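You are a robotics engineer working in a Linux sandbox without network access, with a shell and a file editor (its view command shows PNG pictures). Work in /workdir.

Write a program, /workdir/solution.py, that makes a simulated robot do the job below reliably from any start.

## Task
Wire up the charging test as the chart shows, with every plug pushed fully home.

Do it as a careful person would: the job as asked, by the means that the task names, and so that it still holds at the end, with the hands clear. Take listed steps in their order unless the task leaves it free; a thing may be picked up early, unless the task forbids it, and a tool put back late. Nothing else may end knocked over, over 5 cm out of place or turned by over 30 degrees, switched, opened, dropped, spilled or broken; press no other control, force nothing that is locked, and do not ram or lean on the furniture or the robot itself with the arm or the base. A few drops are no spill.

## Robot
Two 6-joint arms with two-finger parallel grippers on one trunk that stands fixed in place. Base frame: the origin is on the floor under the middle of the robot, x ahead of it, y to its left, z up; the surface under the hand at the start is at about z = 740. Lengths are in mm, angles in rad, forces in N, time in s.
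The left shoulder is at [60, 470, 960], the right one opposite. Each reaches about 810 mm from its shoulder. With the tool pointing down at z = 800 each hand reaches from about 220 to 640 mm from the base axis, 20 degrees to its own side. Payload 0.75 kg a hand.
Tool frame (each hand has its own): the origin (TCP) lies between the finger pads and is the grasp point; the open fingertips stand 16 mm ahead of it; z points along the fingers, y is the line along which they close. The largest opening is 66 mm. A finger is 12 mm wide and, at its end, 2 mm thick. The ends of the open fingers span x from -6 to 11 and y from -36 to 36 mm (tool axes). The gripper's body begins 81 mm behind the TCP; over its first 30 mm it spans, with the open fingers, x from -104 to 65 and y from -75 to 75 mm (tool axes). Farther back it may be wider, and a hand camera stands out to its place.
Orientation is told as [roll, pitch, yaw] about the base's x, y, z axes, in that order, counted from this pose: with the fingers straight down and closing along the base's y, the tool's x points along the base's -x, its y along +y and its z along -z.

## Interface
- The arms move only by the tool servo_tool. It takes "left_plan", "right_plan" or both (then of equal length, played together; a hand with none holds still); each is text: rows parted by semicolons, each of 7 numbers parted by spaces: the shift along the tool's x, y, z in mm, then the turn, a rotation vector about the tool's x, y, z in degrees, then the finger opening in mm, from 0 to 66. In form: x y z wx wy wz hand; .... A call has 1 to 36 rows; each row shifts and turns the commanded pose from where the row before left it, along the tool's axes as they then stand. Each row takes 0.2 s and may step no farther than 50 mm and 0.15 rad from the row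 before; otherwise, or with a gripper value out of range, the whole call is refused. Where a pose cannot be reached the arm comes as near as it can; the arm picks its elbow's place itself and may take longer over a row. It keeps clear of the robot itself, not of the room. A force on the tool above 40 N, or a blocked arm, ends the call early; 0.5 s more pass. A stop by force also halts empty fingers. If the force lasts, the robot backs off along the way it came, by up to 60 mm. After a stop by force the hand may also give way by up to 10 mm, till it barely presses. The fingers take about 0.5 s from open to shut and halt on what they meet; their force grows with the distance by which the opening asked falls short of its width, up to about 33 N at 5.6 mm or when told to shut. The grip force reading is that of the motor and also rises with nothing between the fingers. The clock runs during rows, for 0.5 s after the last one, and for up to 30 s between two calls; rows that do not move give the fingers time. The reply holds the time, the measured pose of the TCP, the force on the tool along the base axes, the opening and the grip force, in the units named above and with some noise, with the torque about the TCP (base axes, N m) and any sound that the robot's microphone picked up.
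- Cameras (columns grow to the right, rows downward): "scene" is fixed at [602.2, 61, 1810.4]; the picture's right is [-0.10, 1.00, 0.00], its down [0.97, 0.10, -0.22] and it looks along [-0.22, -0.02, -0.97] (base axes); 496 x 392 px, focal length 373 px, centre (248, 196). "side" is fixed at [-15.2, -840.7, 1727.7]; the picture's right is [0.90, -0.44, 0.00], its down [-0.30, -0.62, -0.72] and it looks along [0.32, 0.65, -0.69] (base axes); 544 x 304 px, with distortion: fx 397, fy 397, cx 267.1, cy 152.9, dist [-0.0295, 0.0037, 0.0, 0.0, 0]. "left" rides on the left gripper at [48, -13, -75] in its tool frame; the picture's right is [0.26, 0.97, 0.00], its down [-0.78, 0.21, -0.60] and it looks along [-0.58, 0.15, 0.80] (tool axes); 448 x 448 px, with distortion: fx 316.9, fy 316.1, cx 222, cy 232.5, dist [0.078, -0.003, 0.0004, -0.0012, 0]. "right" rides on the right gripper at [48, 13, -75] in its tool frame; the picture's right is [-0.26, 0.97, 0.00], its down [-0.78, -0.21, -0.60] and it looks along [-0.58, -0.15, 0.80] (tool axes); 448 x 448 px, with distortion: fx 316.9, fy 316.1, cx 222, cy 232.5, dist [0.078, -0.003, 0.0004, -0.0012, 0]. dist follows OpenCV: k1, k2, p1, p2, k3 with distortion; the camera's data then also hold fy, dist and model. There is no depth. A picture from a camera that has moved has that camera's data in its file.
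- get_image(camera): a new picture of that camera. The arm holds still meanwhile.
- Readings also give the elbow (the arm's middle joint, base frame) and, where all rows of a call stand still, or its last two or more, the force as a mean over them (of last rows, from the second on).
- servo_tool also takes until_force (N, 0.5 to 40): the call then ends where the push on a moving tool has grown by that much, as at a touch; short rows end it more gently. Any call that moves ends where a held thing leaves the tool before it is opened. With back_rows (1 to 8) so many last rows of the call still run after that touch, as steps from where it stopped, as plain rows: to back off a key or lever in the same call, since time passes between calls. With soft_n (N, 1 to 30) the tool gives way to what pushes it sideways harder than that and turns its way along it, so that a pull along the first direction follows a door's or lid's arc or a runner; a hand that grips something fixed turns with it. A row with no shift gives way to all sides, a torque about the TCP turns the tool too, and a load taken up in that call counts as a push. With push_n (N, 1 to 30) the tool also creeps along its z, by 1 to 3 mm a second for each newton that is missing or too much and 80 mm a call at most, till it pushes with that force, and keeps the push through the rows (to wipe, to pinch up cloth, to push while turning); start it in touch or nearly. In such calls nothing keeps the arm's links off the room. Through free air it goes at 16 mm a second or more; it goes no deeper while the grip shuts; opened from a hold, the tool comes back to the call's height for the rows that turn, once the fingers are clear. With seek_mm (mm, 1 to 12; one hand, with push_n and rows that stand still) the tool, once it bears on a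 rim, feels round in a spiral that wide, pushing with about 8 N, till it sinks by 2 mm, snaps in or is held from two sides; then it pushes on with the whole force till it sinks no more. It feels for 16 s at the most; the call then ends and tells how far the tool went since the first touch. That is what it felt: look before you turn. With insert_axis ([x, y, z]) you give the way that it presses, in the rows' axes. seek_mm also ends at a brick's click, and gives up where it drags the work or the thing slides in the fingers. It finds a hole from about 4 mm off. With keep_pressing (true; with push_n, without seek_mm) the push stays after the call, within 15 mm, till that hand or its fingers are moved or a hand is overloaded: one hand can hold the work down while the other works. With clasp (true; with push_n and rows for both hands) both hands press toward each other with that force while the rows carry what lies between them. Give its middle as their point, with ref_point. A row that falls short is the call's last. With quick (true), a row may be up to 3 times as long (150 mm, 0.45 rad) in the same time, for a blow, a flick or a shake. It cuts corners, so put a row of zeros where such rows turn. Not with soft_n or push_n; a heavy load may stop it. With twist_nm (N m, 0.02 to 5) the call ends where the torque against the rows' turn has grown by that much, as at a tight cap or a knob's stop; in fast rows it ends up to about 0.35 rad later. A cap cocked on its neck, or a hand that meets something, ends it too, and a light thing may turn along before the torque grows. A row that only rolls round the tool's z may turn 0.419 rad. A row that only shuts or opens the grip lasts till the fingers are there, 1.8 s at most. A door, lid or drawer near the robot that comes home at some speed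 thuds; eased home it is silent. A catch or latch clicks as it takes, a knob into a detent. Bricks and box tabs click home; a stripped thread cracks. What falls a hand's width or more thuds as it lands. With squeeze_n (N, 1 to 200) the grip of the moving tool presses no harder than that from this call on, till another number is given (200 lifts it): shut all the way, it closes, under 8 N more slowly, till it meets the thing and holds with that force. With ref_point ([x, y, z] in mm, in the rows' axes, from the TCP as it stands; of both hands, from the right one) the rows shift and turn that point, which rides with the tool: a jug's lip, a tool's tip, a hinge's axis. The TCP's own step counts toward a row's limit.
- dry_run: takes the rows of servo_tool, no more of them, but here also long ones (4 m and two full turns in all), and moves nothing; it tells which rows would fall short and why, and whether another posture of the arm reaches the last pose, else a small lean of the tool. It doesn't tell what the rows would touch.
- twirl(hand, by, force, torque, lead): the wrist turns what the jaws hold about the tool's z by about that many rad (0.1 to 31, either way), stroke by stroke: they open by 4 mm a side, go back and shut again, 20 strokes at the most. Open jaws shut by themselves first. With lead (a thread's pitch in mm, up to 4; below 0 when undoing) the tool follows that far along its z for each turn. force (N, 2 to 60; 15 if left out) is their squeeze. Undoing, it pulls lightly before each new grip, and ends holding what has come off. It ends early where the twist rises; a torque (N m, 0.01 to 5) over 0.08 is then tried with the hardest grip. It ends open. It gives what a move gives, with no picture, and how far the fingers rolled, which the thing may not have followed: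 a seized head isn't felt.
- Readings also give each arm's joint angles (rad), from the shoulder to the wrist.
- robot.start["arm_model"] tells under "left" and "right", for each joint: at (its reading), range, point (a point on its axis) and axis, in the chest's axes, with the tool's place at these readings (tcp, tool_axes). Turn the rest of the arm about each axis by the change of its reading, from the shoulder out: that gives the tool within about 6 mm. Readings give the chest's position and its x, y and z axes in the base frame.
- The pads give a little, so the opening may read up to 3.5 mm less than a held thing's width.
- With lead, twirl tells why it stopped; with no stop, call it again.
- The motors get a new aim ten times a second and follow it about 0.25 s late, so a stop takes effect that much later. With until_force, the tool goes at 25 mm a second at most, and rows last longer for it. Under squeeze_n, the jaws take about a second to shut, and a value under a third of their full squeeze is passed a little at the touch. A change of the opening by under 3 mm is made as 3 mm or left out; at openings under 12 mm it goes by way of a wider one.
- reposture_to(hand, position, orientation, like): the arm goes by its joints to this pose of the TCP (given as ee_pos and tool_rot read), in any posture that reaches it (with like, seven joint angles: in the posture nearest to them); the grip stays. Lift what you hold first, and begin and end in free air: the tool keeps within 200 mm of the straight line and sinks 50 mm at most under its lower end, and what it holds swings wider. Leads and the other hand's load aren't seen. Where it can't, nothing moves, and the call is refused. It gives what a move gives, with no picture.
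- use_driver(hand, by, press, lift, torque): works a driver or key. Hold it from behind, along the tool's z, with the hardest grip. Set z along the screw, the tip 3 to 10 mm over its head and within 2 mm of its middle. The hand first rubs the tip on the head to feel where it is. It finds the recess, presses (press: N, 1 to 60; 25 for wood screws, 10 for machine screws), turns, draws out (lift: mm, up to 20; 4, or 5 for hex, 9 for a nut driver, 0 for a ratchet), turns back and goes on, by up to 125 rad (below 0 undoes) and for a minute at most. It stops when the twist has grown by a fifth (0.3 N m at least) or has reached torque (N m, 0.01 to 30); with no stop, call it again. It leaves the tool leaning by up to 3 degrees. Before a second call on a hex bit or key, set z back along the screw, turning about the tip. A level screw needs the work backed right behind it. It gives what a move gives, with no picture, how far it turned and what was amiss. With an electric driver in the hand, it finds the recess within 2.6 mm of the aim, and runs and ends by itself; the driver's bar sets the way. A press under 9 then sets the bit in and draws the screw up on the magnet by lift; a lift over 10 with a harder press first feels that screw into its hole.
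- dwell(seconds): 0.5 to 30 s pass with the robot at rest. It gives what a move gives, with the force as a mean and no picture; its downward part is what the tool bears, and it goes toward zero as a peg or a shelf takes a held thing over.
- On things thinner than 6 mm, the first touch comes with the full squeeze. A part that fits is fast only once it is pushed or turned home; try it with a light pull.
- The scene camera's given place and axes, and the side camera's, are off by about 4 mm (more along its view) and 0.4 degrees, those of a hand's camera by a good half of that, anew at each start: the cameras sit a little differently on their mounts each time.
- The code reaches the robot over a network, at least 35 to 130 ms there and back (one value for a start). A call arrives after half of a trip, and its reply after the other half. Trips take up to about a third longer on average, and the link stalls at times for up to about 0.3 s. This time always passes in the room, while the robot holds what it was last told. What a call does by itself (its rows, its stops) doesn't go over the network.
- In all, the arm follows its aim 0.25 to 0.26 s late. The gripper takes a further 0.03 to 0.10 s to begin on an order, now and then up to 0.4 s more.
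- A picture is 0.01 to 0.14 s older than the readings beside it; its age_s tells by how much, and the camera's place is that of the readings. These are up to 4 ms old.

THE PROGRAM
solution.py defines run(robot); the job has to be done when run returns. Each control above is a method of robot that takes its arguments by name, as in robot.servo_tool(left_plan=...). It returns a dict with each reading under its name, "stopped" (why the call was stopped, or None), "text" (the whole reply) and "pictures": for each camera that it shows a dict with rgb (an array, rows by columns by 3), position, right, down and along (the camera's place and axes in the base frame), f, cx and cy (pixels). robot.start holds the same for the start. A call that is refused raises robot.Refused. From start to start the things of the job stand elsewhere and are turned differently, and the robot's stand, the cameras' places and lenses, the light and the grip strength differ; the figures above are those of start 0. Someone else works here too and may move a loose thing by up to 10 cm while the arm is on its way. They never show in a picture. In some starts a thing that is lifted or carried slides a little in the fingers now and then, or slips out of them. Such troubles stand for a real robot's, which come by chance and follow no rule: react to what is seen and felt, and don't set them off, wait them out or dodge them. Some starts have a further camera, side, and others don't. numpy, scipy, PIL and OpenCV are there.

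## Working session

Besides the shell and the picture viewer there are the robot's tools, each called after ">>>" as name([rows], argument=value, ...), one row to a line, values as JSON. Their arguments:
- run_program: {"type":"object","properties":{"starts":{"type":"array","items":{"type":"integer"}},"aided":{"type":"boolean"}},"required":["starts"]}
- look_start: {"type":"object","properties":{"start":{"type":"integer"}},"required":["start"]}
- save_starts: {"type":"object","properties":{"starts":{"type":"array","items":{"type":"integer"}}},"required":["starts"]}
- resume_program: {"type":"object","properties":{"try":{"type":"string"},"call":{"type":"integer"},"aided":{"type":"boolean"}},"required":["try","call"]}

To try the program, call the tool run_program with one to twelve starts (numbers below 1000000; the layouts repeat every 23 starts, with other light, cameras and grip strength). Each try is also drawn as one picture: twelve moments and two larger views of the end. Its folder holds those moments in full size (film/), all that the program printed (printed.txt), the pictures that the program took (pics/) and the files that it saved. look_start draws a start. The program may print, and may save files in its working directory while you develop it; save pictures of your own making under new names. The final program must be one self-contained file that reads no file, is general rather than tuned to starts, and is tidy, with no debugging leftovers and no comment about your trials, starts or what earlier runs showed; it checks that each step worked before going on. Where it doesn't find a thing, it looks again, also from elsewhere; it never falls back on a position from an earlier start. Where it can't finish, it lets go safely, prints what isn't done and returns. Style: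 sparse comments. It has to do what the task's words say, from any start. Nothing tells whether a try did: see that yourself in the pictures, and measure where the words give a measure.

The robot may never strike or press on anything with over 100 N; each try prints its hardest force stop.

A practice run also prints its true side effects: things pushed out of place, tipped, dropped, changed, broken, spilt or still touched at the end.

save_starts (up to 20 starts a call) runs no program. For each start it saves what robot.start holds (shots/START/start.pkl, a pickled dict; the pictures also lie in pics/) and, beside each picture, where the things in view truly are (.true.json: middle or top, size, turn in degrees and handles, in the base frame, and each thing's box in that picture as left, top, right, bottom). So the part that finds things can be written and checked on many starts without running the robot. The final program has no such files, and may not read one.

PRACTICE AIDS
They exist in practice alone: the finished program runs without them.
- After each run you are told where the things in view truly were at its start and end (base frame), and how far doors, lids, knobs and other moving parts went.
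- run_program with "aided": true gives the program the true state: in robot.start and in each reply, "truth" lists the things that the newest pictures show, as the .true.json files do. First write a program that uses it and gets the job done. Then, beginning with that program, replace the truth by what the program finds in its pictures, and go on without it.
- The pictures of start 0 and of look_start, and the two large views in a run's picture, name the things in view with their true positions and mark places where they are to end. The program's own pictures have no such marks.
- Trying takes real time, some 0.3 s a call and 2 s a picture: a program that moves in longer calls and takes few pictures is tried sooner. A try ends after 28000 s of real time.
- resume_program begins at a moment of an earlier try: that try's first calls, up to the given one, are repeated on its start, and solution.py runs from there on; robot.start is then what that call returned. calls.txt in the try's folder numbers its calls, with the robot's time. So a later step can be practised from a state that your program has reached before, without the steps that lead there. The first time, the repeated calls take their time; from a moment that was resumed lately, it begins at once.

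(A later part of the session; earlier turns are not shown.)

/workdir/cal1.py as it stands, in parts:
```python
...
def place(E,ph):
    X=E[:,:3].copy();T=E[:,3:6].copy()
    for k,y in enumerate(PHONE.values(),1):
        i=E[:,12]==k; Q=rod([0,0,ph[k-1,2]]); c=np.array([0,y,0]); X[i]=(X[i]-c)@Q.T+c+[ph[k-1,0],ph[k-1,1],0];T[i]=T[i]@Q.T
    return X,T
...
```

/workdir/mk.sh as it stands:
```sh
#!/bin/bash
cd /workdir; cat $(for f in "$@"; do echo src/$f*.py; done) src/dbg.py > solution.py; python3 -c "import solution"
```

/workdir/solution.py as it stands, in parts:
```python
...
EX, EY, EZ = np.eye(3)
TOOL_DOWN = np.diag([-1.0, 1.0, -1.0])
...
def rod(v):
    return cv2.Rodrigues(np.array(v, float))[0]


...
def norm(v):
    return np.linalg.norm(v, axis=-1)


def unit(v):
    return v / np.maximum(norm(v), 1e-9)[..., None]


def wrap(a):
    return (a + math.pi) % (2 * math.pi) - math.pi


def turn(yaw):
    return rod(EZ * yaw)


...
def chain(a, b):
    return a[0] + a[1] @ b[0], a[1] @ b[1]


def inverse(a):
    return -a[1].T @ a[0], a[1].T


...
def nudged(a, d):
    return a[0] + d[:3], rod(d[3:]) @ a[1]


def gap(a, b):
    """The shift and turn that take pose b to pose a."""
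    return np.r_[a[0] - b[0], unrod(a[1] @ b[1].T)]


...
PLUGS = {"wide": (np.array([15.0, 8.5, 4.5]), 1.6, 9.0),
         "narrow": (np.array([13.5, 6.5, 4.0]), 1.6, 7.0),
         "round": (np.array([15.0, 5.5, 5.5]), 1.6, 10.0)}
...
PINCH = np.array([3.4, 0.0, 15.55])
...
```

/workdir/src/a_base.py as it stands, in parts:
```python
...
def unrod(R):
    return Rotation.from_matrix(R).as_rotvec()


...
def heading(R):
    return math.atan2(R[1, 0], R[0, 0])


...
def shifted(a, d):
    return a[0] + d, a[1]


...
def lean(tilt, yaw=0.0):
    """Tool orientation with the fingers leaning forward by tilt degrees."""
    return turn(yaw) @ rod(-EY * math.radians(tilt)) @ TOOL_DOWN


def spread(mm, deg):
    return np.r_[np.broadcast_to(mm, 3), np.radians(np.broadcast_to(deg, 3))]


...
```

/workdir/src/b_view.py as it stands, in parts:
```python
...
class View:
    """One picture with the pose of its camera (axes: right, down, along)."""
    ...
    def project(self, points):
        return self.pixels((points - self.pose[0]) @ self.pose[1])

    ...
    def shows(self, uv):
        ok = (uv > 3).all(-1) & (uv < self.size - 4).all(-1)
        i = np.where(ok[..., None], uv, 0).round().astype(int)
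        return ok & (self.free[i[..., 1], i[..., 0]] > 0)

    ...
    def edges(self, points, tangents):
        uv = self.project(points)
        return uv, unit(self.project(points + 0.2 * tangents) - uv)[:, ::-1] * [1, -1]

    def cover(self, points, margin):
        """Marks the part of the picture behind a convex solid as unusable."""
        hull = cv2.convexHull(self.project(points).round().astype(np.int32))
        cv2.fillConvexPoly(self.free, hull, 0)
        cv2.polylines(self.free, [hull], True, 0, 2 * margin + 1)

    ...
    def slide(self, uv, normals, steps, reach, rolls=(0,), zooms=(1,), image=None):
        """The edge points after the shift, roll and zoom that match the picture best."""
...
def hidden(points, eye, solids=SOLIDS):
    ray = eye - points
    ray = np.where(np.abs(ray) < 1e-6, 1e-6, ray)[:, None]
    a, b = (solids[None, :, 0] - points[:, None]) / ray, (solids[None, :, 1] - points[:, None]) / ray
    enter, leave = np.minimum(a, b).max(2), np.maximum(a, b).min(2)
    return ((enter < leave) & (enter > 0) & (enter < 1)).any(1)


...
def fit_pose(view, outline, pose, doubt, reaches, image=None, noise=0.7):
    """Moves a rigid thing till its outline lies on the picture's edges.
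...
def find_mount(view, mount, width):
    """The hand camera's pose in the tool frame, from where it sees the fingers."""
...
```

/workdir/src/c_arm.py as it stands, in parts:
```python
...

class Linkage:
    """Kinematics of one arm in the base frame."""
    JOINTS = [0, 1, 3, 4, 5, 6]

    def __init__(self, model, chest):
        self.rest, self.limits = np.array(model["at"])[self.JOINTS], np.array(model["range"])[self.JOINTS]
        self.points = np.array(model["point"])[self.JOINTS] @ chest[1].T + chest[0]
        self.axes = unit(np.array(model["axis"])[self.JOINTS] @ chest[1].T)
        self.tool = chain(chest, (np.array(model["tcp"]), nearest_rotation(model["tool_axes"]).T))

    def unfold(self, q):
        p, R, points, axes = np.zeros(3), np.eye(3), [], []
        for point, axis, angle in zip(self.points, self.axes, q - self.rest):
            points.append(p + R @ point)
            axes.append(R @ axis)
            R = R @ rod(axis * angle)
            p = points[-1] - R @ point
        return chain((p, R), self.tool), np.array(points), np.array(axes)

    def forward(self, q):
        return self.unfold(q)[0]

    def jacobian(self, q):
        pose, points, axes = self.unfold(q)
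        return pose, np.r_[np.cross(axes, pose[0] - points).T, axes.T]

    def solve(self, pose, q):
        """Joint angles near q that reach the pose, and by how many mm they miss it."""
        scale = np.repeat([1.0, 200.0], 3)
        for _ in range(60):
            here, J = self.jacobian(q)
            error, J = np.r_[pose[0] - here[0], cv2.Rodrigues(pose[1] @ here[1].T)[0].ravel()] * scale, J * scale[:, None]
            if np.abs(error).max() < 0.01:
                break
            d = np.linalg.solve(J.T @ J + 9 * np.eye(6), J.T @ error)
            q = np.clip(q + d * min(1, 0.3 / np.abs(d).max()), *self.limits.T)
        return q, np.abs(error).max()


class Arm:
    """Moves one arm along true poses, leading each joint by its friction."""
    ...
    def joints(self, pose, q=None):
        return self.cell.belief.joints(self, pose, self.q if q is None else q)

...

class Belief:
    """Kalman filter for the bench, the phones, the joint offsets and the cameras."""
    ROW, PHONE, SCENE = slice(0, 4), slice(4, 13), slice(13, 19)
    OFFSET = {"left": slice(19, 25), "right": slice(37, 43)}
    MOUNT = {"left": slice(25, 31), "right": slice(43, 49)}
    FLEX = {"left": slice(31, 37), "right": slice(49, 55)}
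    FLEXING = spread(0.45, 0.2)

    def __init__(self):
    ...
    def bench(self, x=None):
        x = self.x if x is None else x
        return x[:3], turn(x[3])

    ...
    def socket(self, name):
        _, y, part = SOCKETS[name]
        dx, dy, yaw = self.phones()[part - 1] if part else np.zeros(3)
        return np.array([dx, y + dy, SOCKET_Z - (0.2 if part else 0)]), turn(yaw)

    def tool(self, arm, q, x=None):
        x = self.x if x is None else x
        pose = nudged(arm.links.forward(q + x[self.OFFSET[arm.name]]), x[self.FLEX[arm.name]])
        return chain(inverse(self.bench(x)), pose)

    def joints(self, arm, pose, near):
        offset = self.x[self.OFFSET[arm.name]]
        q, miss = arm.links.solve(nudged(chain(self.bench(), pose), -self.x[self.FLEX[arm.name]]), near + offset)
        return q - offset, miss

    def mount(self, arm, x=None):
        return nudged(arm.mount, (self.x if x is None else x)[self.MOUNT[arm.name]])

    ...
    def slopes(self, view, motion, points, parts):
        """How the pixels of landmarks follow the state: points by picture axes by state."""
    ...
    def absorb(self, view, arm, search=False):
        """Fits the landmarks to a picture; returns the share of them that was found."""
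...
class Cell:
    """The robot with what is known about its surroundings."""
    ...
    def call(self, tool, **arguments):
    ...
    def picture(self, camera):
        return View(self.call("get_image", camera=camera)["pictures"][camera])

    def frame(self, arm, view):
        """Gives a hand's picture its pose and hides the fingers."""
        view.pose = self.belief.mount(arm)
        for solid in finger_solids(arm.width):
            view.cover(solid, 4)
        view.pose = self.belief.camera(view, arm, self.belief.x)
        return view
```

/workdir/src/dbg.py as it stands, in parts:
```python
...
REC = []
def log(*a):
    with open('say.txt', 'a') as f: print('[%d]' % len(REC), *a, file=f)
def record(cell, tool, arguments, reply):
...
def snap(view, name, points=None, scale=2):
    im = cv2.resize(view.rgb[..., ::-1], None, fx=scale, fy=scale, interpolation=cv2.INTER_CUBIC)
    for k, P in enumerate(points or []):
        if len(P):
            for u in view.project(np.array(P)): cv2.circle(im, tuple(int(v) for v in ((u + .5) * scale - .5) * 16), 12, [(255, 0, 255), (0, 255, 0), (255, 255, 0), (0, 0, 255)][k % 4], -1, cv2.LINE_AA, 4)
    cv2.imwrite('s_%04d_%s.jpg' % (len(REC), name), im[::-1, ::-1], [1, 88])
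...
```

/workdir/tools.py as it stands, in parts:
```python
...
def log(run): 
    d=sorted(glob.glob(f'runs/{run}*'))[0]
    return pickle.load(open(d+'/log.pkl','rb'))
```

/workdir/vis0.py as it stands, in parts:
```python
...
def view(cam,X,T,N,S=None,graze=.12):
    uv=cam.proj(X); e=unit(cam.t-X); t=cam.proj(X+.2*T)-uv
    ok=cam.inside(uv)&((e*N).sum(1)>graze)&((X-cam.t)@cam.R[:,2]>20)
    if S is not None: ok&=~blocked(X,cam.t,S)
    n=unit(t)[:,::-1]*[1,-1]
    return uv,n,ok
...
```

View /workdir/v/m.jpg

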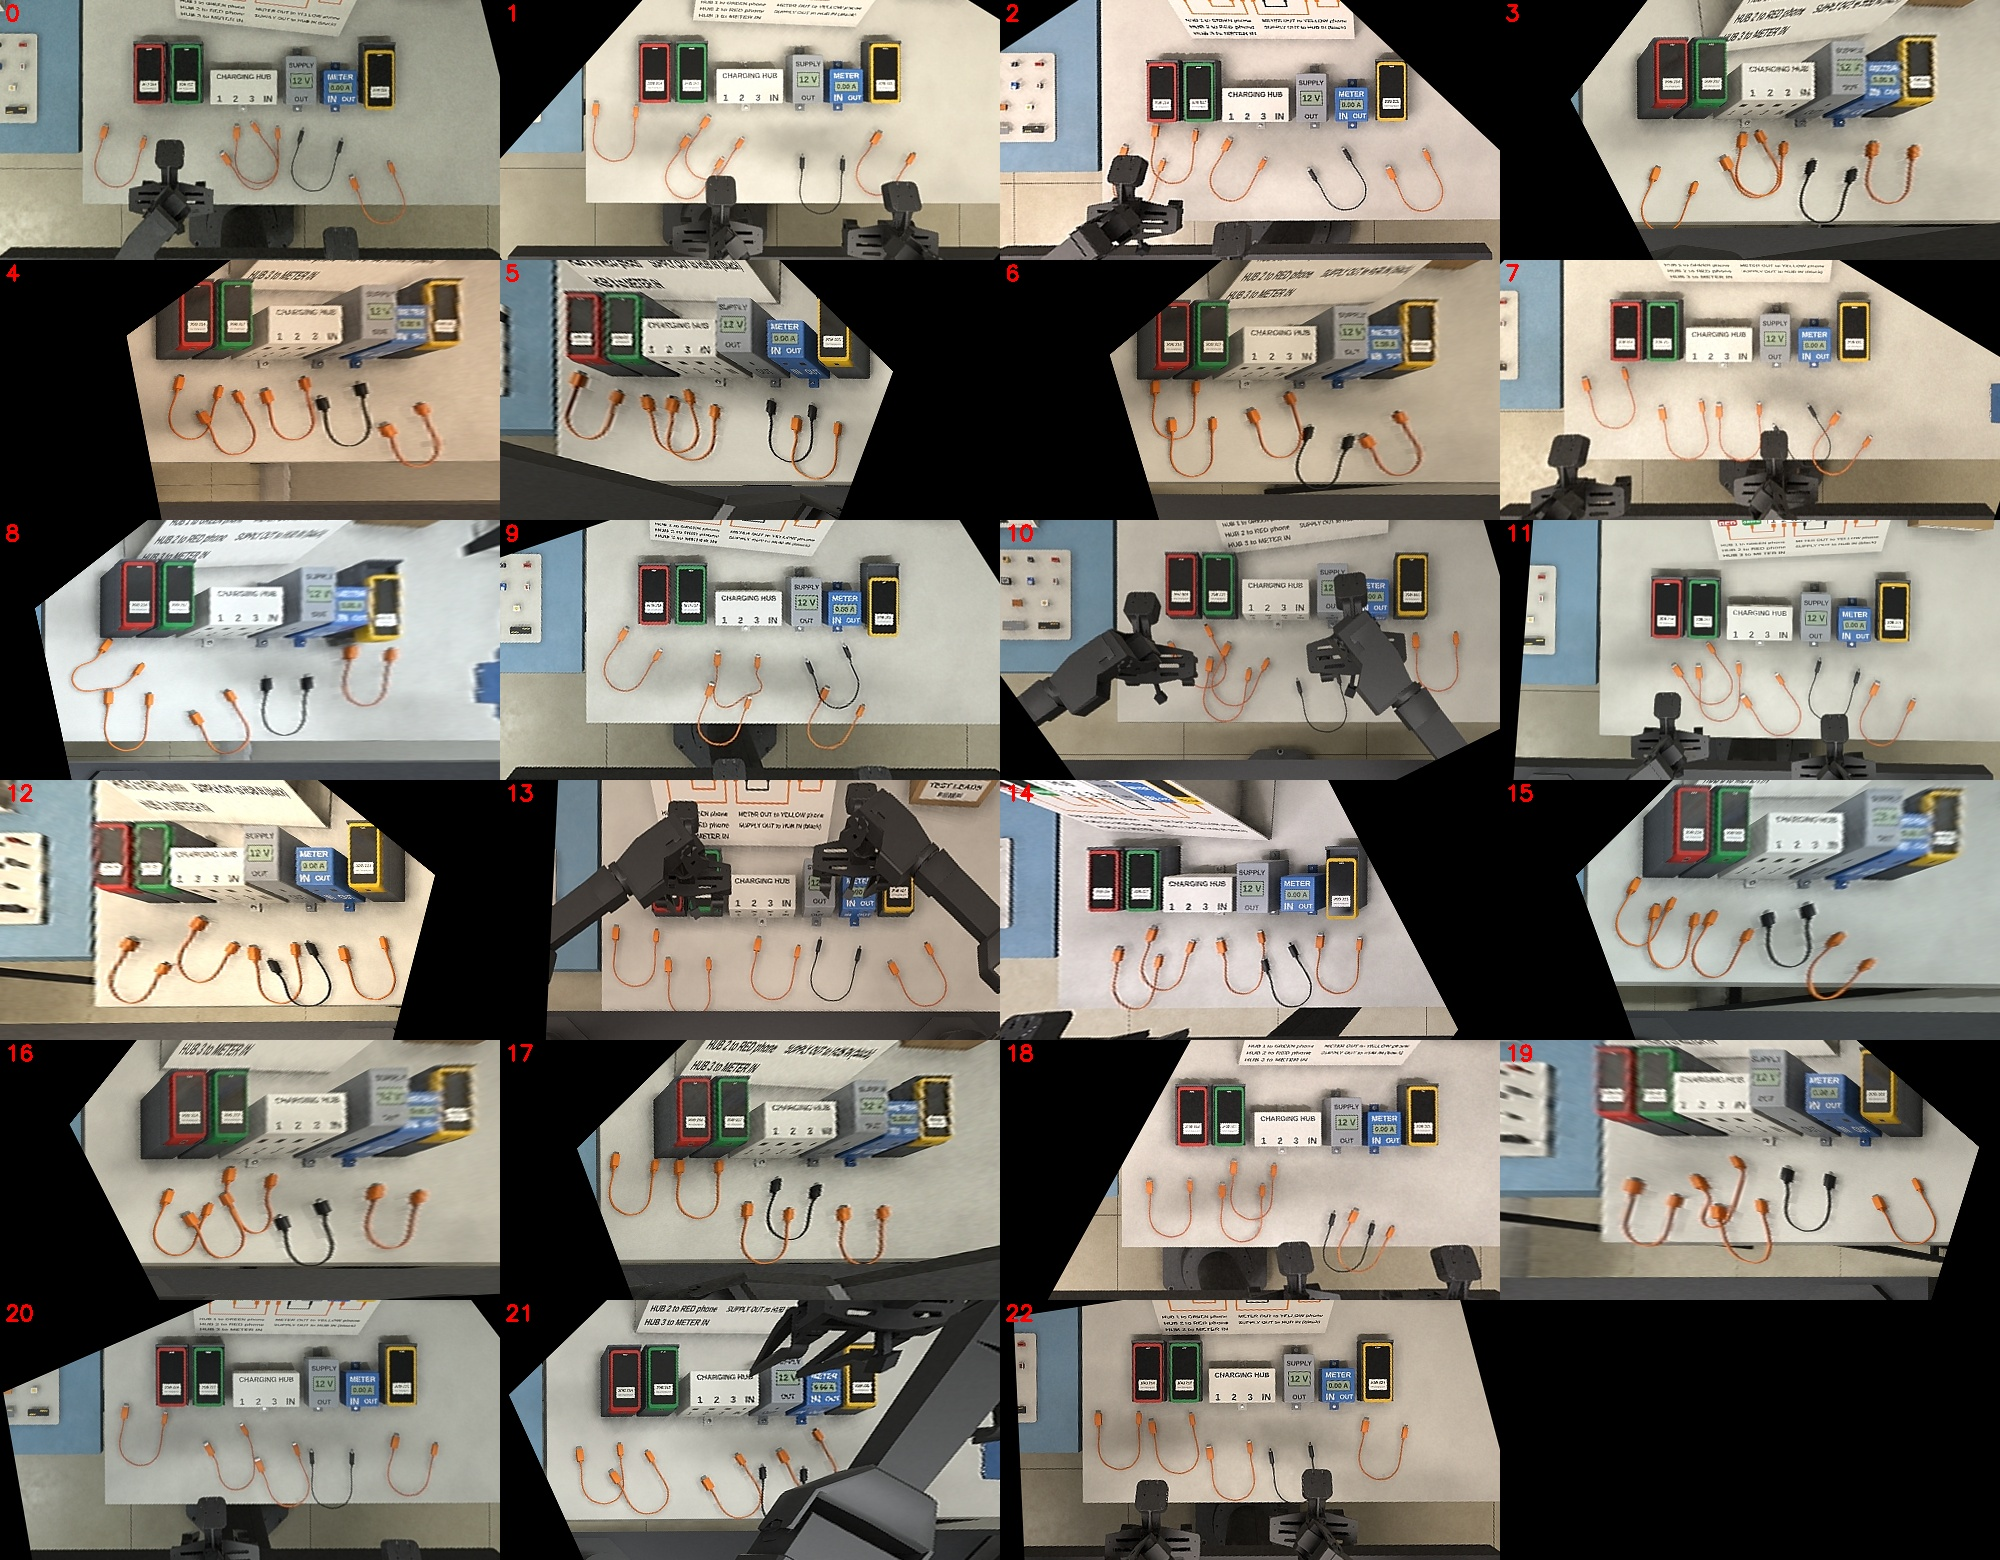

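```bash
cd /workdir; python3 - <<'E'
s=open('src/c_arm.py').read()
a=s.index('class Linkage:');b=s.index('class Belief:')
new='''class Linkage:
    """Kinematics of one arm in the base frame: two links and a ball wrist."""
    JOINTS = [0, 1, 3, 4, 5, 6]

    def __init__(self, model, chest):
        at, points, axes, self.limits = (np.array(model[k])[self.JOINTS] for k in ("at", "point", "axis", "range"))
        self.shoulder, self.spin = chest + points[1], np.sign(axes[0, 2])
        self.axes = np.array([self.spin * EZ, EY, EY, self.spin * EZ, EY, self.spin * EZ])
        self.links = np.zeros((6, 3))
        self.links[1] = (points[2] - points[1]) @ turn(self.spin * at[0]) @ rod(EY * at[1]) * [1, 0, 1]
        self.links[[2, 4], 2] = norm(points[4] - points[2]), norm(model["tcp"] - points[4])

    def unfold(self, q):
        p, R, points, axes = self.shoulder, np.eye(3), [], []
        for axis, link, angle in zip(self.axes, self.links, q):
            points.append(p)
            axes.append(R @ axis)
            R = R @ rod(axis * angle)
            p = p + R @ link
        return (p, R), np.array(points), np.array(axes)

    def forward(self, q):
        return self.unfold(q)[0]

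    def levers(self, q):
        pose, points, axes = self.unfold(q)
        return np.cross(axes, pose[0] - points)

    def postures(self, pose):
        """The joint angles that reach the pose, with the wrist bent either way."""
        upper, fore, hand = norm(self.links[[1, 2, 4]])
        w = pose[0] - hand * pose[1][:, 2] - self.shoulder
        bend = math.atan2(self.links[1, 0], self.links[1, 2])
        elbow = math.acos(np.clip((w @ w - upper ** 2 - fore ** 2) / (2 * upper * fore), -1, 1))
        swing = math.atan2(w[1], w[0])
        dip = math.atan2(norm(w[:2]), w[2]) - math.atan2(fore * math.sin(elbow), upper + fore * math.cos(elbow))
        M = (turn(swing) @ rod(EY * (dip + elbow))).T @ pose[1]
        q = np.array([swing, dip - bend, elbow + bend, math.atan2(M[1, 2], M[0, 2]),
                      math.acos(np.clip(M[2, 2], -1, 1)), math.atan2(M[2, 1], -M[2, 0])])
        q[[0, 3, 5]] *= self.spin
        return [q, wrap(q * [1, 1, 1, 1, -1, 1] + [0, 0, 0, math.pi, 0, math.pi])]

    def room(self, q):
        """How far a posture is from joint limits, a stretched elbow and a straight wrist."""
        return min((q - self.limits[:, 0]).min(), (self.limits[:, 1] - q).min(), q[2] - 0.35, abs(q[4]) - 0.04)


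class Arm:
    """Moves one arm along true poses, leading each joint by its friction."""
    PLAY = np.array([5.0, 13.0, 7.0, 3.0, 5.0, 7.0]) / 1000
    STIFFNESS = np.array([60.0, 80.0, 150.0, 18.0, 35.0, 5.0])

    def __init__(self, cell, name, start):
        self.cell, self.name, self.side = cell, name, 1 if name == "left" else -1
        self.links, self.q = Linkage(start["arm_model"][name], np.array(start["chest position"])), np.zeros(6)
        self.read(start)
        self.aim, self.opening = self.q, min(self.width, 66.0)
        self.lead = np.array([-self.PLAY, self.PLAY])
        self.mount = chain(inverse(self.links.forward(self.q)), View(start["pictures"][name]).given)

    def read(self, reply):
        get = lambda key: np.array(reply[f"{self.name}_{key}"], float)
        before, self.q = self.q, get("joint angles")[Linkage.JOINTS]
        self.width, self.force = float(get("width")), get("contact_force")
        return np.abs(self.q - before).max()

    def pose(self):
        return self.cell.belief.tool(self, self.q)

    def postures(self, pose):
        return self.cell.belief.postures(self, pose)

    def line(self, poses, step=35.0, q=None):
        """Joint angles along straight lines through the poses."""
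        q = self.q if q is None else q
        here, path = self.cell.belief.tool(self, q), []
        for pose in poses:
            d = gap(pose, here)
            count = max(1, math.ceil(max(norm(d[:3]) / step, norm(d[3:]) / 0.11)))
            for i in range(1, count + 1):
                options = [q + wrap(p - q) for p in self.postures(nudged(here, d * i / count))]
                q = min(options, key=lambda p: norm(p - q))
                path.append(q)
            here = pose
        return path

    def ease(self, poses, q=None):
        """The least room that the joints have on the straight way through the poses."""
        return min(map(self.links.room, self.line(poses, 25.0, q)))

    def move(self, *poses, step=35.0, opening=None, rest=0, push=None, learn=True, **options):
        """Follows the poses; push is a force in N that the tool is to exert at the end."""
        start, path = self.q, self.line(poses, step)
        last, lead, way, aims = start, self.aim - start, np.zeros(6), []
        for q in path:
            moving = np.abs(q - last) > 0.0004
            way = np.where(moving, np.sign(q - last), way)
            lead = np.where(way > 0, self.lead[1], np.where(way < 0, self.lead[0], np.clip(lead, *self.lead)))
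            last = np.where(moving, q, last)
            aims.append(q + lead)
        if push is not None:
            aims[-1] = aims[-1] + self.links.levers(last) @ (self.cell.belief.bench()[1] @ push) / self.STIFFNESS / 1000
        reply = self.send(aims, opening, rest, **options)
        if learn and push is None and not reply["stopped"]:
            self.learn(way, self.q - start)
        return reply

    def learn(self, way, travel):
        """Notes how far each joint's aim has to lead it in either direction."""
        for j in np.flatnonzero(way):
            edge = int(way[j] > 0)
            change = self.aim[j] - self.q[j] - self.lead[edge, j]
            far = abs(travel[j]) > 0.03
            self.lead[edge, j] += (0.7 if far else 0.4) * change
            self.lead[1 - edge, j] += (0.5 if far else 0.15) * change
        middle, play = self.lead.mean(0), np.diff(self.lead, axis=0)[0] / 2
        play = np.clip(play, 0.3 * self.PLAY, 2 * self.PLAY)
        self.lead = np.array([middle - play, middle + play])

    def send(self, aims, opening=None, rest=0, **options):
        """Plays joint aims as rows of tool steps."""
        self.opening = self.opening if opening is None else opening
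        here, rows = self.links.forward(self.aim), []
        for aim in aims:
            goal = self.links.forward(aim)
            d = gap(goal, here)
            count = max(1, math.ceil(max(norm(d[:3]) / 48, norm(d[3:]) / 0.14)))
            for i in range(count):
                R = nudged(here, d * i / count)[1]
                rows.append([*(R.T @ d[:3] / count), *np.degrees(R.T @ d[3:] / count), self.opening])
            here, self.aim = goal, aim
        rows += [[0] * 6 + [self.opening]] * rest
        for i in range(0, len(rows), 36):
            plan = "; ".join(" ".join(f"{v:.3f}" for v in row) for row in rows[i:i + 36])
            reply = self.cell.call("servo_tool", **{self.name + "_plan": plan}, **options)
            if reply["stopped"]:
                self.aim = self.q + self.lead.mean(0)
                break
        return reply

    def swing(self, q):
        """Goes to a posture joint by joint, through free air."""
        position, R = self.links.forward(q)
        self.cell.call("reposture_to", hand=self.name, position=position.tolist(), like=np.insert(q, 2, 0).tolist(),
                       orientation=Rotation.from_matrix(R @ TOOL_DOWN).as_euler("xyz").tolist())
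        self.aim = q

    def grip(self, opening, rest=1, **options):
        return self.send([], opening, rest, **options)

    def settle(self, pose, point=PINCH, within=0.5, tries=5, axes=(1, 1, 1)):
        """Corrects the pose till the given point of the tool is close to its place."""
        for left in range(tries, -1, -1):
            here = self.pose()
            miss = norm((pose[0] + pose[1] @ point - here[0] - here[1] @ point) * axes)
            if (miss < within and norm(gap(pose, here)[3:]) < 0.025) or not left:
                return miss
            self.move(pose)


'''
s=s[:a]+new+s[b:]
a=s.index('    def joints(self, arm, pose, near)');b=s.index('    def mount(self, arm')
s=s[:a]+'''    def postures(self, arm, pose):
        true = arm.links.postures(nudged(chain(self.bench(), pose), -self.x[self.FLEX[arm.name]]))
        return [q - self.x[self.OFFSET[arm.name]] for q in true]

'''+s[b:]
open('src/c_arm.py','w').write(s)

s=open('src/b_view.py').read()
s+='''

def orange(image):
    return np.minimum(image[..., 0] - image[..., 1], 1.3 * (image[..., 1] - image[..., 2]))


def plug_corners(kind, pose, grow=0.0):
    signs = np.array(list(itertools.product((-1, 1), repeat=3)))
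    return (signs * (PLUGS[kind][0] + grow)) @ pose[1].T + pose[0]


def plug_outline(view, kind, pose):
    """Points along the silhouette of a plug's body, with tangents such that the normals point inward."""
    half, radius, _ = PLUGS[kind]
    core, eye = half - radius, (view.pose[0] - pose[0]) @ pose[1]
    points, tangents = [], []
    for axis, sa, sb in itertools.product(range(3), (-1, 1), (-1, 1)):
        a, b, t = (axis + 1) % 3, (axis + 2) % 3, np.eye(3)[axis]
        if (sa * eye[a] > core[a]) != (sb * eye[b] > core[b]):
            p = core * (sa * np.eye(3)[a] + sb * np.eye(3)[b])
            t = t * np.sign(np.cross(t, p - eye) @ p)
            for u in np.linspace(-1, 1, 14 if axis == 1 else int(core[axis] * 1.3) + 1):
                points.append(p + radius * unit(np.cross(t, p - eye)) + u * core[axis] * t)
                tangents.append(t)
    points, tangents = np.array(points), np.array(tangents)
    stub = np.array([[[-half[0] - 8, -3.6, -3.6], [-half[0] - 0.1, 3.6, 3.6]], [[-half[0] - 30, -3, -5], [-half[0] - 8, 3, 2]]])
    ok = ~hidden(points, eye, stub)
    return points[ok] @ pose[1].T + pose[0], tangents[ok] @ pose[1].T


def fit_plug(view, kind, pose, doubt, reaches, search=0):
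    image = -view.soft.mean(2, keepdims=True) if kind == "round" else np.clip(orange(view.soft), 0, None)[..., None]
    image = np.dstack([image, view.soft.max(2), view.soft.max(2)])

    def outline(pose):
        points, tangents = plug_outline(view, kind, pose)
        return points, tangents, np.tile(EX, (len(points), 1))

    if search:
        points, tangents, steps = outline(pose)
        uv, normals = view.edges(points, tangents)
        goal = view.slide(uv, normals, steps, search, rolls=np.radians([-12, -6, 0, 6, 12]), image=image)
        J = view.slopes(points)
        J = np.concatenate([J, np.cross((points - pose[0])[:, None], J)], 2).reshape(-1, 6)
        pose = nudged(pose, np.linalg.solve(J.T @ J / 10 + np.linalg.inv(doubt), J.T @ (goal - uv).ravel() / 10))
    return fit_pose(view, outline, pose, doubt, reaches, image)
'''
open('src/b_view.py','w').write(s)
E
./mk.sh a_ b_ c_ x1; cat > t3.py <<'E'
from tools import *
import solution as S
np.set_printoptions(linewidth=220, suppress=True, precision=3)
L=log('004_start0')
class F: start=start(0)
c=S.Cell(F)
E=[]
for r in L:
    if isinstance(r,dict) and 'left_ee_pos' in r:
        for h,a in c.arms.items():
            a.read(r);p=a.links.forward(a.q)
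            T=(np.array(r[h+'_ee_pos']),Rot.from_euler('xyz',r[h+'_tool_rot']).as_matrix()@S.TOOL_DOWN)
            E.append(np.r_[S.gap(p,T)*[1,1,1,1e3,1e3,1e3],min(S.norm(q-a.q) for q in a.links.postures(p))])
E=np.array(E);print(len(E),E.mean(0),E.std(0),E.max(0))
E
python3 t3.py; python3 -c "
from tools import *
L=log('004_start0');print(type(L),len(L),type(L[1]))"
```

```text
458 [-0.151 -0.124 -0.059 -0.04   0.923 -0.137  0.   ] [0.221 0.252 0.354 1.001 0.748 1.15  0.   ] [0.456 0.763 0.94  3.338 3.214 2.953 0.   ]
<class 'list'> 355 <class 'dict'>
```

```bash
cd /workdir; python3 - <<'E'
s=open('src/c_arm.py').read()
s=s.replace('''        before, self.q = self.q, get("joint angles")[Linkage.JOINTS]
''','''        pose = get("ee_pos"), Rotation.from_euler("xyz", get("tool_rot")).as_matrix() @ TOOL_DOWN
        angles = get("joint angles")[Linkage.JOINTS]
        before, self.q = self.q, min(self.links.postures(pose), key=lambda q: norm(q - angles))
''')
open('src/c_arm.py','w').write(s)
E
cat > src/x2.py <<'E'


def true_row(robot):
    ph=[t for t in robot.start['truth'] if 'phone' in t['name']][0]['centre']
    return np.array([round((ph[0]-11)/50)*50+11-74,[ph[1]-k for k in (163,255,-318) if abs((ph[1]-k+25)%50-25)<2][0],740,0])
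def travel(arm,pose,then=()):
    high=lambda p:(np.r_[p[0][:2],max(p[0][2],130)],p[1])
    opts=[(arm.ease([pose,*then],q),q) for q in arm.postures(high(pose))]
    way=[high(arm.pose()),high(pose)];end=arm.line(way)[-1]
    if arm.ease(way)>0.08 and any(e>0.1 and norm(q-end)<.1 for e,q in opts): arm.move(*way,pose,rest=1)
    else:
        e,q=max(opts,key=lambda o:o[0]);log('swing',e,q)
        arm.move(way[0]);arm.swing(q);arm.move(pose,rest=1)
def park(arm): travel(arm,(np.array([-220,380*arm.side,200.]),lean(-5)))
def boot(robot):
    cell=Cell(robot);B=cell.belief;B.x[:4]=true_row(robot);B.doubt[:4,:4]=np.diag([.5,.5,.5,.001])**2
    B.doubt[10,10]=100;B.x[10]=-13
    for h,arm in cell.arms.items():
        arm.mount,share=find_mount(View(robot.start['pictures'][h]),arm.mount,arm.width);log(h,arm.mount[0],share)
    for h,arm in cell.arms.items():
        for p,t,y in (([-200,100,180],10,0),([-130,150,90],35,-.3),([-100,230,70],40,.2)):
            travel(arm,(np.array(p)*[1,arm.side,1.],lean(t,y*arm.side)))
            v=cell.frame(arm,cell.picture(h));B.absorb(v,arm);log(np.degrees(B.x[B.OFFSET[h]]))
        park(arm)
    return cell
def true_plugs(cell,reply):
    out=[]
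    for t in reply['truth']:
        if 'plug' in t['name']:
            k=t['name'].split()[0];R=turn(math.radians(t['yaw']+90));out.append((k,(np.array(t['centre'])-cell.belief.x[:3]-R[:,0]*PLUGS[k][2]/2,R),t['tilt'],t['foot_top_z']))
    return out
def show(d): return d*[1,1,1,57.3,57.3,57.3]
def inhand(cell,arm,k,held,doubt,name):
    v=cell.frame(arm,cell.picture(arm.name));B=cell.belief
    T=arm.pose();pl=chain(T,held)
    pl2,_,share=fit_plug(v,k,pl,np.diag(doubt**2),(6,4,3,2,2))
    log(name,'share %.2f'%share,show(gap(pl2,pl)),'w',arm.width);held=chain(inverse(T),pl2);pts=plug_outline(v,k,pl2)[0]
    snap(v,name,[pts[v.shows(v.project(pts))]])
    v.cover(plug_corners(k,pl2),3);B.absorb(v,arm)
    return held
def job(cell,h,k,pl,name):
    arm=cell.arms[h];B=cell.belief;half=PLUGS[k][0];log('=====',h,k,name,pl[0],math.degrees(heading(pl[1])))
    G=(np.array([-2,0,-0.2])-lean(40)@PINCH,lean(40));pl=(np.r_[pl[0][:2],half[2]],pl[1]);T=chain(pl,G)
    Q=lambda d:chain(shifted(B.socket(name),-EX*(d+half[0]+PLUGS[k][2])),G)
    arm.opening=2*half[1]+14
    travel(arm,shifted(T,EZ*28),[T,shifted(Q(30),EZ*25),Q(0)])
    v=cell.frame(arm,cell.picture(h));B.absorb(v,arm)
    p2,_,share=fit_plug(v,k,pl,np.diag(spread([4,4,1.5],[2,2,10])**2),(5,4,3,2,2),search=25);log('table',share,show(gap(p2,pl)))
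    snap(v,'above',[plug_outline(v,k,p2)[0]]);pl=(p2[0],turn(heading(p2[1])));T=chain(pl,G)
    arm.settle(shifted(T,EZ*8),within=1.2);arm.move(T,step=3);log('miss',arm.settle(T,tries=2,within=1),show(gap(arm.pose(),T)),arm.force)
    v=cell.frame(arm,cell.picture(h));p2,_,share=fit_plug(v,k,pl,np.diag(spread([1,1,.7],[1,1,2])**2),(4,3,2,2));log('at',share,show(gap(p2,pl)))
    snap(v,'at',[plug_outline(v,k,p2)[0]])
    held=chain(inverse(arm.pose()),p2)
    arm.grip(0,3);log('w',arm.width,arm.force)
    held=(held[0]*[1,0,1],rod(EY*unrod(held[1]@lean(40))[1])@lean(40).T)
    held=inhand(cell,arm,k,held,spread([.7,.7,.7],[2,2,2]),'shut')
    G=inverse(held)
    arm.move(shifted(T,EZ*50),shifted(Q(30),EZ*25),Q(25),rest=1)
    held=inhand(cell,arm,k,held,spread([.5,.5,.5],[1,2,1]),'pre');G=inverse(held)
    arm.settle(Q(4),within=1)
    held=inhand(cell,arm,k,held,spread([.2,.2,.2],[.5,.5,.5]),'pre');G=inverse(held)
    tip=held[0]+held[1][:,0]*(half[0]+PLUGS[k][2]);log('held',held[0],tip)
    def err(): T=arm.pose();return np.r_[T[0]+T[1]@tip-B.socket(name)[0],np.degrees(gap(T,Q(0))[3:])]
    log('settle',arm.settle(Q(2.5),tip,within=.5,tries=8,axes=(.3,1,1)),err())
    for d in range(0,-34,-3):
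        r=arm.move(Q(max(d,-9)),learn=False,push=EX*max(0,-d-9));log(d,err(),arm.force,arm.width)
    snap(cell.picture(h),'in')
    if err()[0]<PLUGS[k][2]-2.5:
        arm.move(Q(2),learn=False);log('back',err(),arm.force)
        r=arm.send([],rest=2,push_n=20,seek_mm=4,insert_axis=held[1][:,0].tolist());log('seek',err(),arm.force,r['clock'])
        snap(cell.picture(h),'seek');arm.aim=arm.q
    else: arm.move(arm.pose(),learn=False)
    log(err(),arm.force)
    arm.grip(2*half[1]+10,2);arm.move(shifted(arm.pose(),np.array([-10,0,30])),rest=1);v=cell.frame(arm,cell.picture(h));B.absorb(v,arm)
    pl=shifted(B.socket(name),-EX*half[0]);p2,_,share=fit_plug(v,k,pl,np.diag(spread([4,.5,.5],[1,1,1])**2),(5,4,3,2,2),search=15);log('after',share,show(gap(p2,pl)));snap(v,'after',[plug_outline(v,k,p2)[0]])
    park(arm)
def run(robot):
    cell=boot(robot)
    for h,idx,name in (('left',4,'HUB 1'),('left',5,'GREEN phone'),('left',1,'RED phone'),('left',0,'HUB 2'),('left',2,'HUB 3'),('right',3,'METER IN'),('right',6,'METER OUT'),('right',7,'YELLOW phone'),('right',8,'SUPPLY OUT'),('right',9,'HUB IN')):
        r=cell.call('get_image',camera='scene');P=true_plugs(cell,r);log(*[(p[0],p[1][0].round(),round(math.degrees(heading(p[1][1]))),*p[2:]) for p in P],sep='\n')
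        cv2.imwrite('s_%04d_scene.jpg'%len(REC),r['pictures']['scene']['rgb'][...,::-1])
        job(cell,h,P[idx][0],P[idx][1],name)
E
./mk.sh a_ b_ c_ x2
```

```text
(no output)
```

>>> run_program(starts=[0], aided=true)

```text
start 0: the program crashed; ended at 21 s after 15 calls; force stops 0; side effects: none; picture: runs/008_start0/film.png
truly, at the start (base frame, mm): charging lead middle [366.0, 351.0, 742.0]; wide plug middle [466.0, 376.0, 744.0], turned -106.0 degrees; narrow plug middle [437.0, 277.0, 744.0], turned -106.0 degrees; charging lead middle [367.0, -25.0, 742.0]; wide plug middle [398.0, 66.0, 744.0], turned -56.0 degrees; narrow plug middle [477.0, -9.0, 744.0], turned -54.0 degrees; charging lead middle [376.0, -16.0, 743.0]; wide plug middle [466.0, 36.0, 744.0], turned -92.0 degrees; narrow plug middle [463.0, -69.0, 744.0], turned -88.0 degrees; charging lead middle [274.0, -347.0, 741.0]; wide plug middle [336.0, -265.0, 744.0], turned -68.0 degrees; narrow plug middle [376.0, -361.0, 744.0], turned -68.0 degrees; power lead middle [357.0, -157.0, 742.0]; round plug middle [457.0, -130.0, 745.0], turned -105.0 degrees; round plug middle [431.0, -230.0, 745.0], turned -105.0 degrees; cased phone middle [611.0, 163.0, 776.0], turned -90.0 degrees
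truly, at the end (base frame, mm): charging lead middle [366.0, 351.0, 742.0]; wide plug middle [466.0, 376.0, 744.0], turned -106.0 degrees; narrow plug middle [437.0, 277.0, 744.0], turned -106.0 degrees; charging lead middle [367.0, -25.0, 742.0]; wide plug middle [398.0, 66.0, 744.0], turned -56.0 degrees; narrow plug middle [477.0, -9.0, 744.0], turned -54.0 degrees; charging lead middle [376.0, -16.0, 743.0]; wide plug middle [466.0, 36.0, 744.0], turned -92.0 degrees; narrow plug middle [463.0, -69.0, 744.0], turned -88.0 degrees; charging lead middle [274.0, -347.0, 741.0]; wide plug middle [336.0, -265.0, 744.0], turned -68.0 degrees; narrow plug middle [376.0, -361.0, 744.0], turned -68.0 degrees; power lead middle [357.0, -157.0, 742.0]; round plug middle [457.0, -130.0, 745.0], turned -105.0 degrees; round plug middle [431.0, -230.0, 745.0], turned -105.0 degrees; cased phone middle [598.0, -318.0, 776.0], turned -90.0 degrees
Traceback (most recent call last):
  File "solution.py", line 844, in run
    try: _run(robot)
         ~~~~^^^^^^^
  File "solution.py", line 820, in run
    r=cell.call('get_image',camera='scene');P=true_plugs(cell,r);log(*[(p[0],p[1][0].round(),round(math.degrees(heading(p[1][1]))),*p[2:]) for p in P],sep='\n')
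                                                                 ~~~^^^^^^^^^^^^^^^^^^^^^^^^^^^^^^^^^^^^^^^^^^^^^^^^^^^^^^^^^^^^^^^^^^^^^^^^^^^^^^^^^^^^^^^^^^^^
TypeError: log() got an unexpected keyword argument 'sep'
```

```bash
cd /workdir; sed -i "s/def log(\*a):/def log(*a, **k):/; s/\*a, file=f)/*a, file=f, **k)/" src/dbg.py; ./mk.sh a_ b_ c_ x2
```

```text
(no output)
```

>>> run_program(starts=[0], aided=true)

```text
start 0: the program ran to its end; ended at 426 s after 469 calls; force stops 4, the hardest at 48 N; side effects: none; picture: runs/009_start0/film.png
truly, at the start (base frame, mm): charging lead middle [366.0, 351.0, 742.0]; wide plug middle [466.0, 376.0, 744.0], turned -106.0 degrees; narrow plug middle [437.0, 277.0, 744.0], turned -106.0 degrees; charging lead middle [367.0, -25.0, 742.0]; wide plug middle [398.0, 66.0, 744.0], turned -56.0 degrees; narrow plug middle [477.0, -9.0, 744.0], turned -54.0 degrees; charging lead middle [376.0, -16.0, 743.0]; wide plug middle [466.0, 36.0, 744.0], turned -92.0 degrees; narrow plug middle [463.0, -69.0, 744.0], turned -88.0 degrees; charging lead middle [274.0, -347.0, 741.0]; wide plug middle [336.0, -265.0, 744.0], turned -68.0 degrees; narrow plug middle [376.0, -361.0, 744.0], turned -68.0 degrees; power lead middle [357.0, -157.0, 742.0]; round plug middle [457.0, -130.0, 745.0], turned -105.0 degrees; round plug middle [431.0, -230.0, 745.0], turned -105.0 degrees; cased phone middle [611.0, 163.0, 776.0], turned -90.0 degrees
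truly, at the end (base frame, mm): charging lead middle [578.0, 128.0, 779.0]; wide plug middle [575.0, 112.0, 748.0], turned -85.0 degrees; narrow plug middle [495.0, 227.0, 748.0], turned -159.0 degrees; charging lead middle [379.0, -36.0, 742.0]; wide plug middle [402.0, 58.0, 744.0], turned -48.0 degrees; narrow plug middle [481.0, -5.0, 744.0], turned -46.0 degrees; charging lead middle [504.0, 199.0, 763.0]; wide plug middle [530.0, 121.0, 747.0], turned -170.0 degrees; narrow plug middle [591.0, 207.0, 780.0], turned -86.0 degrees; charging lead middle [504.0, -100.0, 770.0]; wide plug middle [498.0, -198.0, 744.0], turned -3.0 degrees; narrow plug middle [448.0, -151.0, 747.0], turned -48.0 degrees; power lead middle [386.0, -125.0, 742.0]; round plug middle [469.0, -111.0, 745.0], turned -105.0 degrees; round plug middle [477.0, -127.0, 745.0], turned -70.0 degrees; cased phone middle [598.0, -318.0, 776.0], turned -90.0 degrees
```

```bash
cd /workdir/runs/009_start0; cut -c1-230 say.txt | head -150
```

```text
[0] left [ 48.63 -13.25 -71.39] 0.9861111111111112
[0] right [ 47.36  10.02 -73.73] 1.0
[2] absorb left n 498 blur 20.3 share 0.98
[2] [ 0.54 -0.12  0.01  0.18 -1.06 -0.03]
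[4] absorb left n 287 blur 3.6 share 0.95
[4] [ 0.51 -0.26  0.34  0.16 -1.35 -0.15]
[6] absorb left n 165 blur 1.9 share 0.93
[6] [ 0.51 -0.25  0.37  0.19 -1.34 -0.18]
[9] absorb right n 713 blur 20.7 share 0.96
[9] [ 0.6   0.36 -0.22 -2.91  0.66 -1.31]
[11] absorb right n 398 blur 4.4 share 0.90
[11] [ 0.77  0.8  -0.93 -3.13  1.2  -0.9 ]
[13] absorb right n 432 blur 1.9 share 0.87
[13] [ 0.82  0.81 -0.98 -3.24  1.32 -0.77]
[15]
('wide', array([-75., 377.,   4.]), -16, 90, [740.0, 749.0])
('narrow', array([-103.,  278.,    4.]), -16, 90, [740.0, 748.0])
('wide', array([-143.,   64.,    4.]), 34, 90, [740.0, 749.0])
('narrow', array([-63., -11.,   4.]), 36, 90, [740.0, 748.0])
('wide', array([-75.,  36.,   4.]), -2, 90, [740.0, 749.0])
('narrow', array([-77., -69.,   4.]), 2, 90, [740.0, 748.0])
('wide', array([-205., -267.,    4.]), 22, 90, [740.0, 749.0])
('narrow', array([-164., -362.,    4.]), 22, 90, [740.0, 748.0])
('round', array([ -85., -129.,    5.]), -15, 90, [740.0, 751.0])
('round', array([-111., -229.,    5.]), -15, 90, [740.0, 751.0])
[15] ===== left wide HUB 1 [-75.47  36.27   3.93] -2.0
[17] absorb left n 60 blur 1.6 share 1.00
[17] table 0.015625 [-0.89 -7.55 -6.86 -8.56  3.51  4.48]
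[25] miss 6.949229750088407 [ 0.86 -2.71  6.19 -0.31 -0.68 -0.08] [-6.   5.1 13.7]
[26] at 0.0 [-0.    0.01  0.    0.   -0.    0.  ]
[27] w 15.9 [-7.6  8.2 14.2]
[28] shut share 0.03 [-0.16 -0.01 -0.27 -0.21 -0.46  0.14] w 15.9
[28] absorb left n 48 blur 1.1 share 1.00
[30] pre share 0.00 [ 0.  0.  0.  0.  0. -0.] w 15.9
[30] absorb left n 140 blur 1.4 share 0.94
[33] pre share 0.00 [0. 0. 0. 0. 0. 0.] w 15.9
[33] absorb left n 153 blur 1.2 share 0.93
[33] held [ 6.83 -0.   20.95] [-11.49   0.06  36.45]
[40] settle 0.4382617536023023 [-3.24  0.25 -0.28  0.06  0.03 -0.01]
[41] 0 [-3.16 -0.23 -0.8   0.02  0.08 -0.11] [-8.9  6.4  3.5] 15.9
[42] -3 [-3.13 -1.19 -2.7   0.02  0.3  -0.34] [-10.2   7.2   4. ] 15.9
[43] -6 [-3.2  -3.14 -4.42  0.02  0.58 -0.35] [-14.    9.2   4.1] 15.9
[44] -9 [-3.06 -5.01 -5.96  0.42  0.89 -0.6 ] [-15.7  10.4   3.8] 15.9
[45] -12 [-2.73 -5.7  -6.    0.59  0.77 -0.86] [-19.6   7.8   4.4] 15.9
[46] -15 [-2.83 -6.08 -6.1   0.51  0.77 -0.76] [-20.5   5.8  -4.4] 15.9
[47] -18 [-3.02 -6.74 -6.14  0.59  0.66 -1.09] [-22.3   0.4  -4.5] 15.9
[48] -21 [-2.2  -7.22 -4.85  0.81  0.26 -1.31] [-26.6   2.1  -3.4] 15.9
[49] -24 [-2.12 -7.55 -4.66  0.94  0.3  -1.6 ] [-29.4   0.5  -3.6] 15.9
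[50] REPLY stopped in row 1 (left hand): the arm was blocked; the commanded pose is now the measured one ['stops so far: 1', 'stopped in row 1 (left hand): the arm was blocked; the commanded pose is now the measured one']
[50] -27 [-0.69 -6.78 -2.42  1.22 -0.43 -1.57] [-3.5  4.9  0. ] 15.9
[51] REPLY stopped in row 3 (left hand): the arm was blocked; the commanded pose is now the measured one ['stops so far: 2', 'stopped in row 3 (left hand): the arm was blocked; the commanded pose is now the measured one']
[51] -30 [ 1.72 -7.64  1.04  1.8  -0.9  -2.83] [0.4 0.  1.5] 15.9
[52] REPLY stopped in row 3 (left hand): the arm was blocked (hand on something outside); the commanded pose is now the measured one ['stops so far: 3', 'stopped in row 3 (left hand): the arm was blocked (hand on something outside
[52] -33 [ 16.41 -14.74  20.25   1.12  -3.9   -3.43] [-0.3 -4.2  2. ] 15.9
[54] REPLY None ['stops so far: 3']
[54] [18.52 -9.72 18.21  1.35 -3.68 -2.95] [ 1.  -1.8  1.4]
[55] REPLY None ['stops so far: 3']
[56] REPLY None ['stops so far: 3']
[57] absorb left n 301 blur 1.7 share 0.83
[57] after 0.0625 [ 6.06  1.45  1.3   4.46 -1.94 -7.48]
[58] REPLY None ['stops so far: 3']
[59]
('wide', array([-76., 378.,   4.]), -16, 90, [740.0, 749.0])
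('narrow', array([-104.,  278.,    4.]), -16, 90, [740.0, 748.0])
('wide', array([-143.,   64.,    4.]), 34, 90, [740.0, 749.0])
('narrow', array([-63., -11.,   4.]), 35, 90, [740.0, 748.0])
('wide', array([-17.,  77.,   4.]), -122, 90, [740.0, 749.0])
('narrow', array([-58., -34.,   8.]), -107, 84, [739.0, 756.0])
('wide', array([-206., -266.,    4.]), 22, 90, [740.0, 749.0])
('narrow', array([-165., -362.,    4.]), 22, 90, [740.0, 748.0])
('round', array([ -85., -128.,    5.]), -15, 90, [740.0, 751.0])
('round', array([-111., -228.,    5.]), -15, 90, [740.0, 751.0])
[59] ===== left narrow GREEN phone [-58.36 -34.37   7.96] -107.00000000000003
[59] swing -0.041877696042774026 [ 0.67  1.09  0.57  0.67  1.28 -1.32]
[60] REPLY None ['stops so far: 3']
[61] REPLY None ['stops so far: 3']
[62] REPLY None ['stops so far: 3']
[63] table 0.32608695652173914 [-0.23 -1.41  1.36 -0.92 -0.34 10.26]
[64] REPLY None ['stops so far: 3']
[65] REPLY None ['stops so far: 3']
[66] REPLY None ['stops so far: 3']
[67] REPLY None ['stops so far: 3']
[68] REPLY None ['stops so far: 3']
[69] REPLY None ['stops so far: 3']
[70] REPLY None ['stops so far: 3']
[71] REPLY None ['stops so far: 3']
[71] miss 3.508011381517293 [-0.38 -0.86  3.39  0.03 -0.32 -0.34] [ 8.6 -9.5 -1.7]
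[72] at 0.0 [-0. -0.  0. -0.  0.  0.]
[73] REPLY None ['stops so far: 3']
[73] w 1.2 [ 7.8 -7.4 -0.3]
[74] shut share 0.00 [ 0.  0.  0.  0. -0.  0.] w 1.2
[74] absorb left n 44 blur 4.2 share 1.00
[75] REPLY None ['stops so far: 3']
[76] pre share 0.00 [ 0. -0. -0. -0. -0.  0.] w 1.2
[76] absorb left n 110 blur 1.7 share 0.92
[77] REPLY None ['stops so far: 3']
[78] REPLY None ['stops so far: 3']
[79] pre share 0.00 [0. 0. 0. 0. 0. 0.] w 1.2
[79] absorb left n 69 blur 1.3 share 0.84
[79] held [ 4.59 -0.   18.71] [-11.13  -0.    31.87]
[80] REPLY None ['stops so far: 3']
[81] REPLY None ['stops so far: 3']
[82] REPLY None ['stops so far: 3']
[83] REPLY None ['stops so far: 3']
[84] REPLY None ['stops so far: 3']
[85] REPLY None ['stops so far: 3']
[86] REPLY None ['stops so far: 3']
[87] REPLY None ['stops so far: 3']
[87] settle 0.3159640891234273 [-2.5  -0.21 -0.25  0.02 -0.05  0.03]
[88] REPLY None ['stops so far: 3']
[88] 0 [ 2.48  0.66  1.05 -0.24 -0.12  0.27] [-5.9  4.4  0.8] 1.2
[89] REPLY None ['stops so far: 3']
[89] -3 [ 5.23 -1.18  1.41 -0.25 -0.14  0.27] [-5.1  5.   1.7] 1.2
[90] REPLY None ['stops so far: 3']
[90] -6 [ 8.69  0.89  1.46 -0.16 -0.2   0.45] [-5.1  4.4  2.3] 1.2
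[91] REPLY None ['stops so far: 3']
[91] -9 [11.61  0.99  1.17 -0.17 -0.11  0.34] [-5.8  3.8  2.3] 1.2
[92] REPLY None ['stops so far: 3']
[92] -12 [12.27  0.99  3.28 -0.08 -0.34  0.3 ] [ 1.3 -2.  -4.5] 1.2
[93] REPLY None ['stops so far: 3']
[93] -15 [19.78  6.08  5.86  0.   -1.13 -0.03] [-0.2 -1.9  1.1] 1.2
[94] REPLY None ['stops so far: 3']
[94] -18 [20.43  8.54  5.75  0.9  -1.15 -0.22] [-3.7 -0.1  0. ] 1.2
[95] REPLY None ['stops so far: 3']
[95] -21 [25.3  14.72  7.36  1.03 -1.64  0.35] [-6.5  1.1  0.3] 1.2
[96] REPLY None ['stops so far: 3']
[96] -24 [26.32 14.14  7.93  1.11 -1.77 -0.03] [-12.5   1.6  -0.2] 1.2
[97] REPLY None ['stops so far: 3']
[97] -27 [33.08 19.63 11.02  1.44 -2.61  0.28] [-6.4 -1.9 -3. ] 1.2
[98] REPLY None ['stops so far: 3']
[98] -30 [39.11 22.3  16.49  1.87 -3.33 -0.09] [-3.7 -1.   0.2] 1.2
[99] REPLY None ['stops so far: 3']
[99] -33 [58.63 47.59 24.24  1.58 -4.36  2.78] [-0.2 -0.5 -3.5] 1.2
[101] REPLY None ['stops so far: 3']
[101] [60.93 49.07 25.66  1.51 -4.86  2.83] [ 2.3 -2.4 -3. ]
[102] REPLY None ['stops so far: 3']
[103] REPLY None ['stops so far: 3']
[104] absorb left n 164 blur 1.7 share 0.73
[104] after 0.0 [ 0.78 -3.22 -2.01  7.62 12.08 10.83]
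[105] REPLY None ['stops so far: 3']
[106]
('wide', array([-76., 378.,   4.]), -16, 90, [740.0, 749.0])
('narrow', array([-104.,  278.,    4.]), -16, 90, [740.0, 748.0])
('wide', array([-143.,   64.,    4.]), 40, 90, [740.0, 749.0])
('narrow', array([-56.,  -6.,   4.]), 41, 90, [740.0, 748.0])
('wide', array([-10., 138.,   5.]), -87, 85, [739.0, 752.0])
('narrow', array([ 50., 208.,  40.]), 0, 90, [773.0, 787.0])
('wide', array([-206., -266.,    4.]), 22, 90, [740.0, 749.0])
('narrow', array([-165., -362.,    4.]), 22, 90, [740.0, 748.0])
('round', array([ -85., -128.,    5.]), -15, 90, [740.0, 751.0])
```

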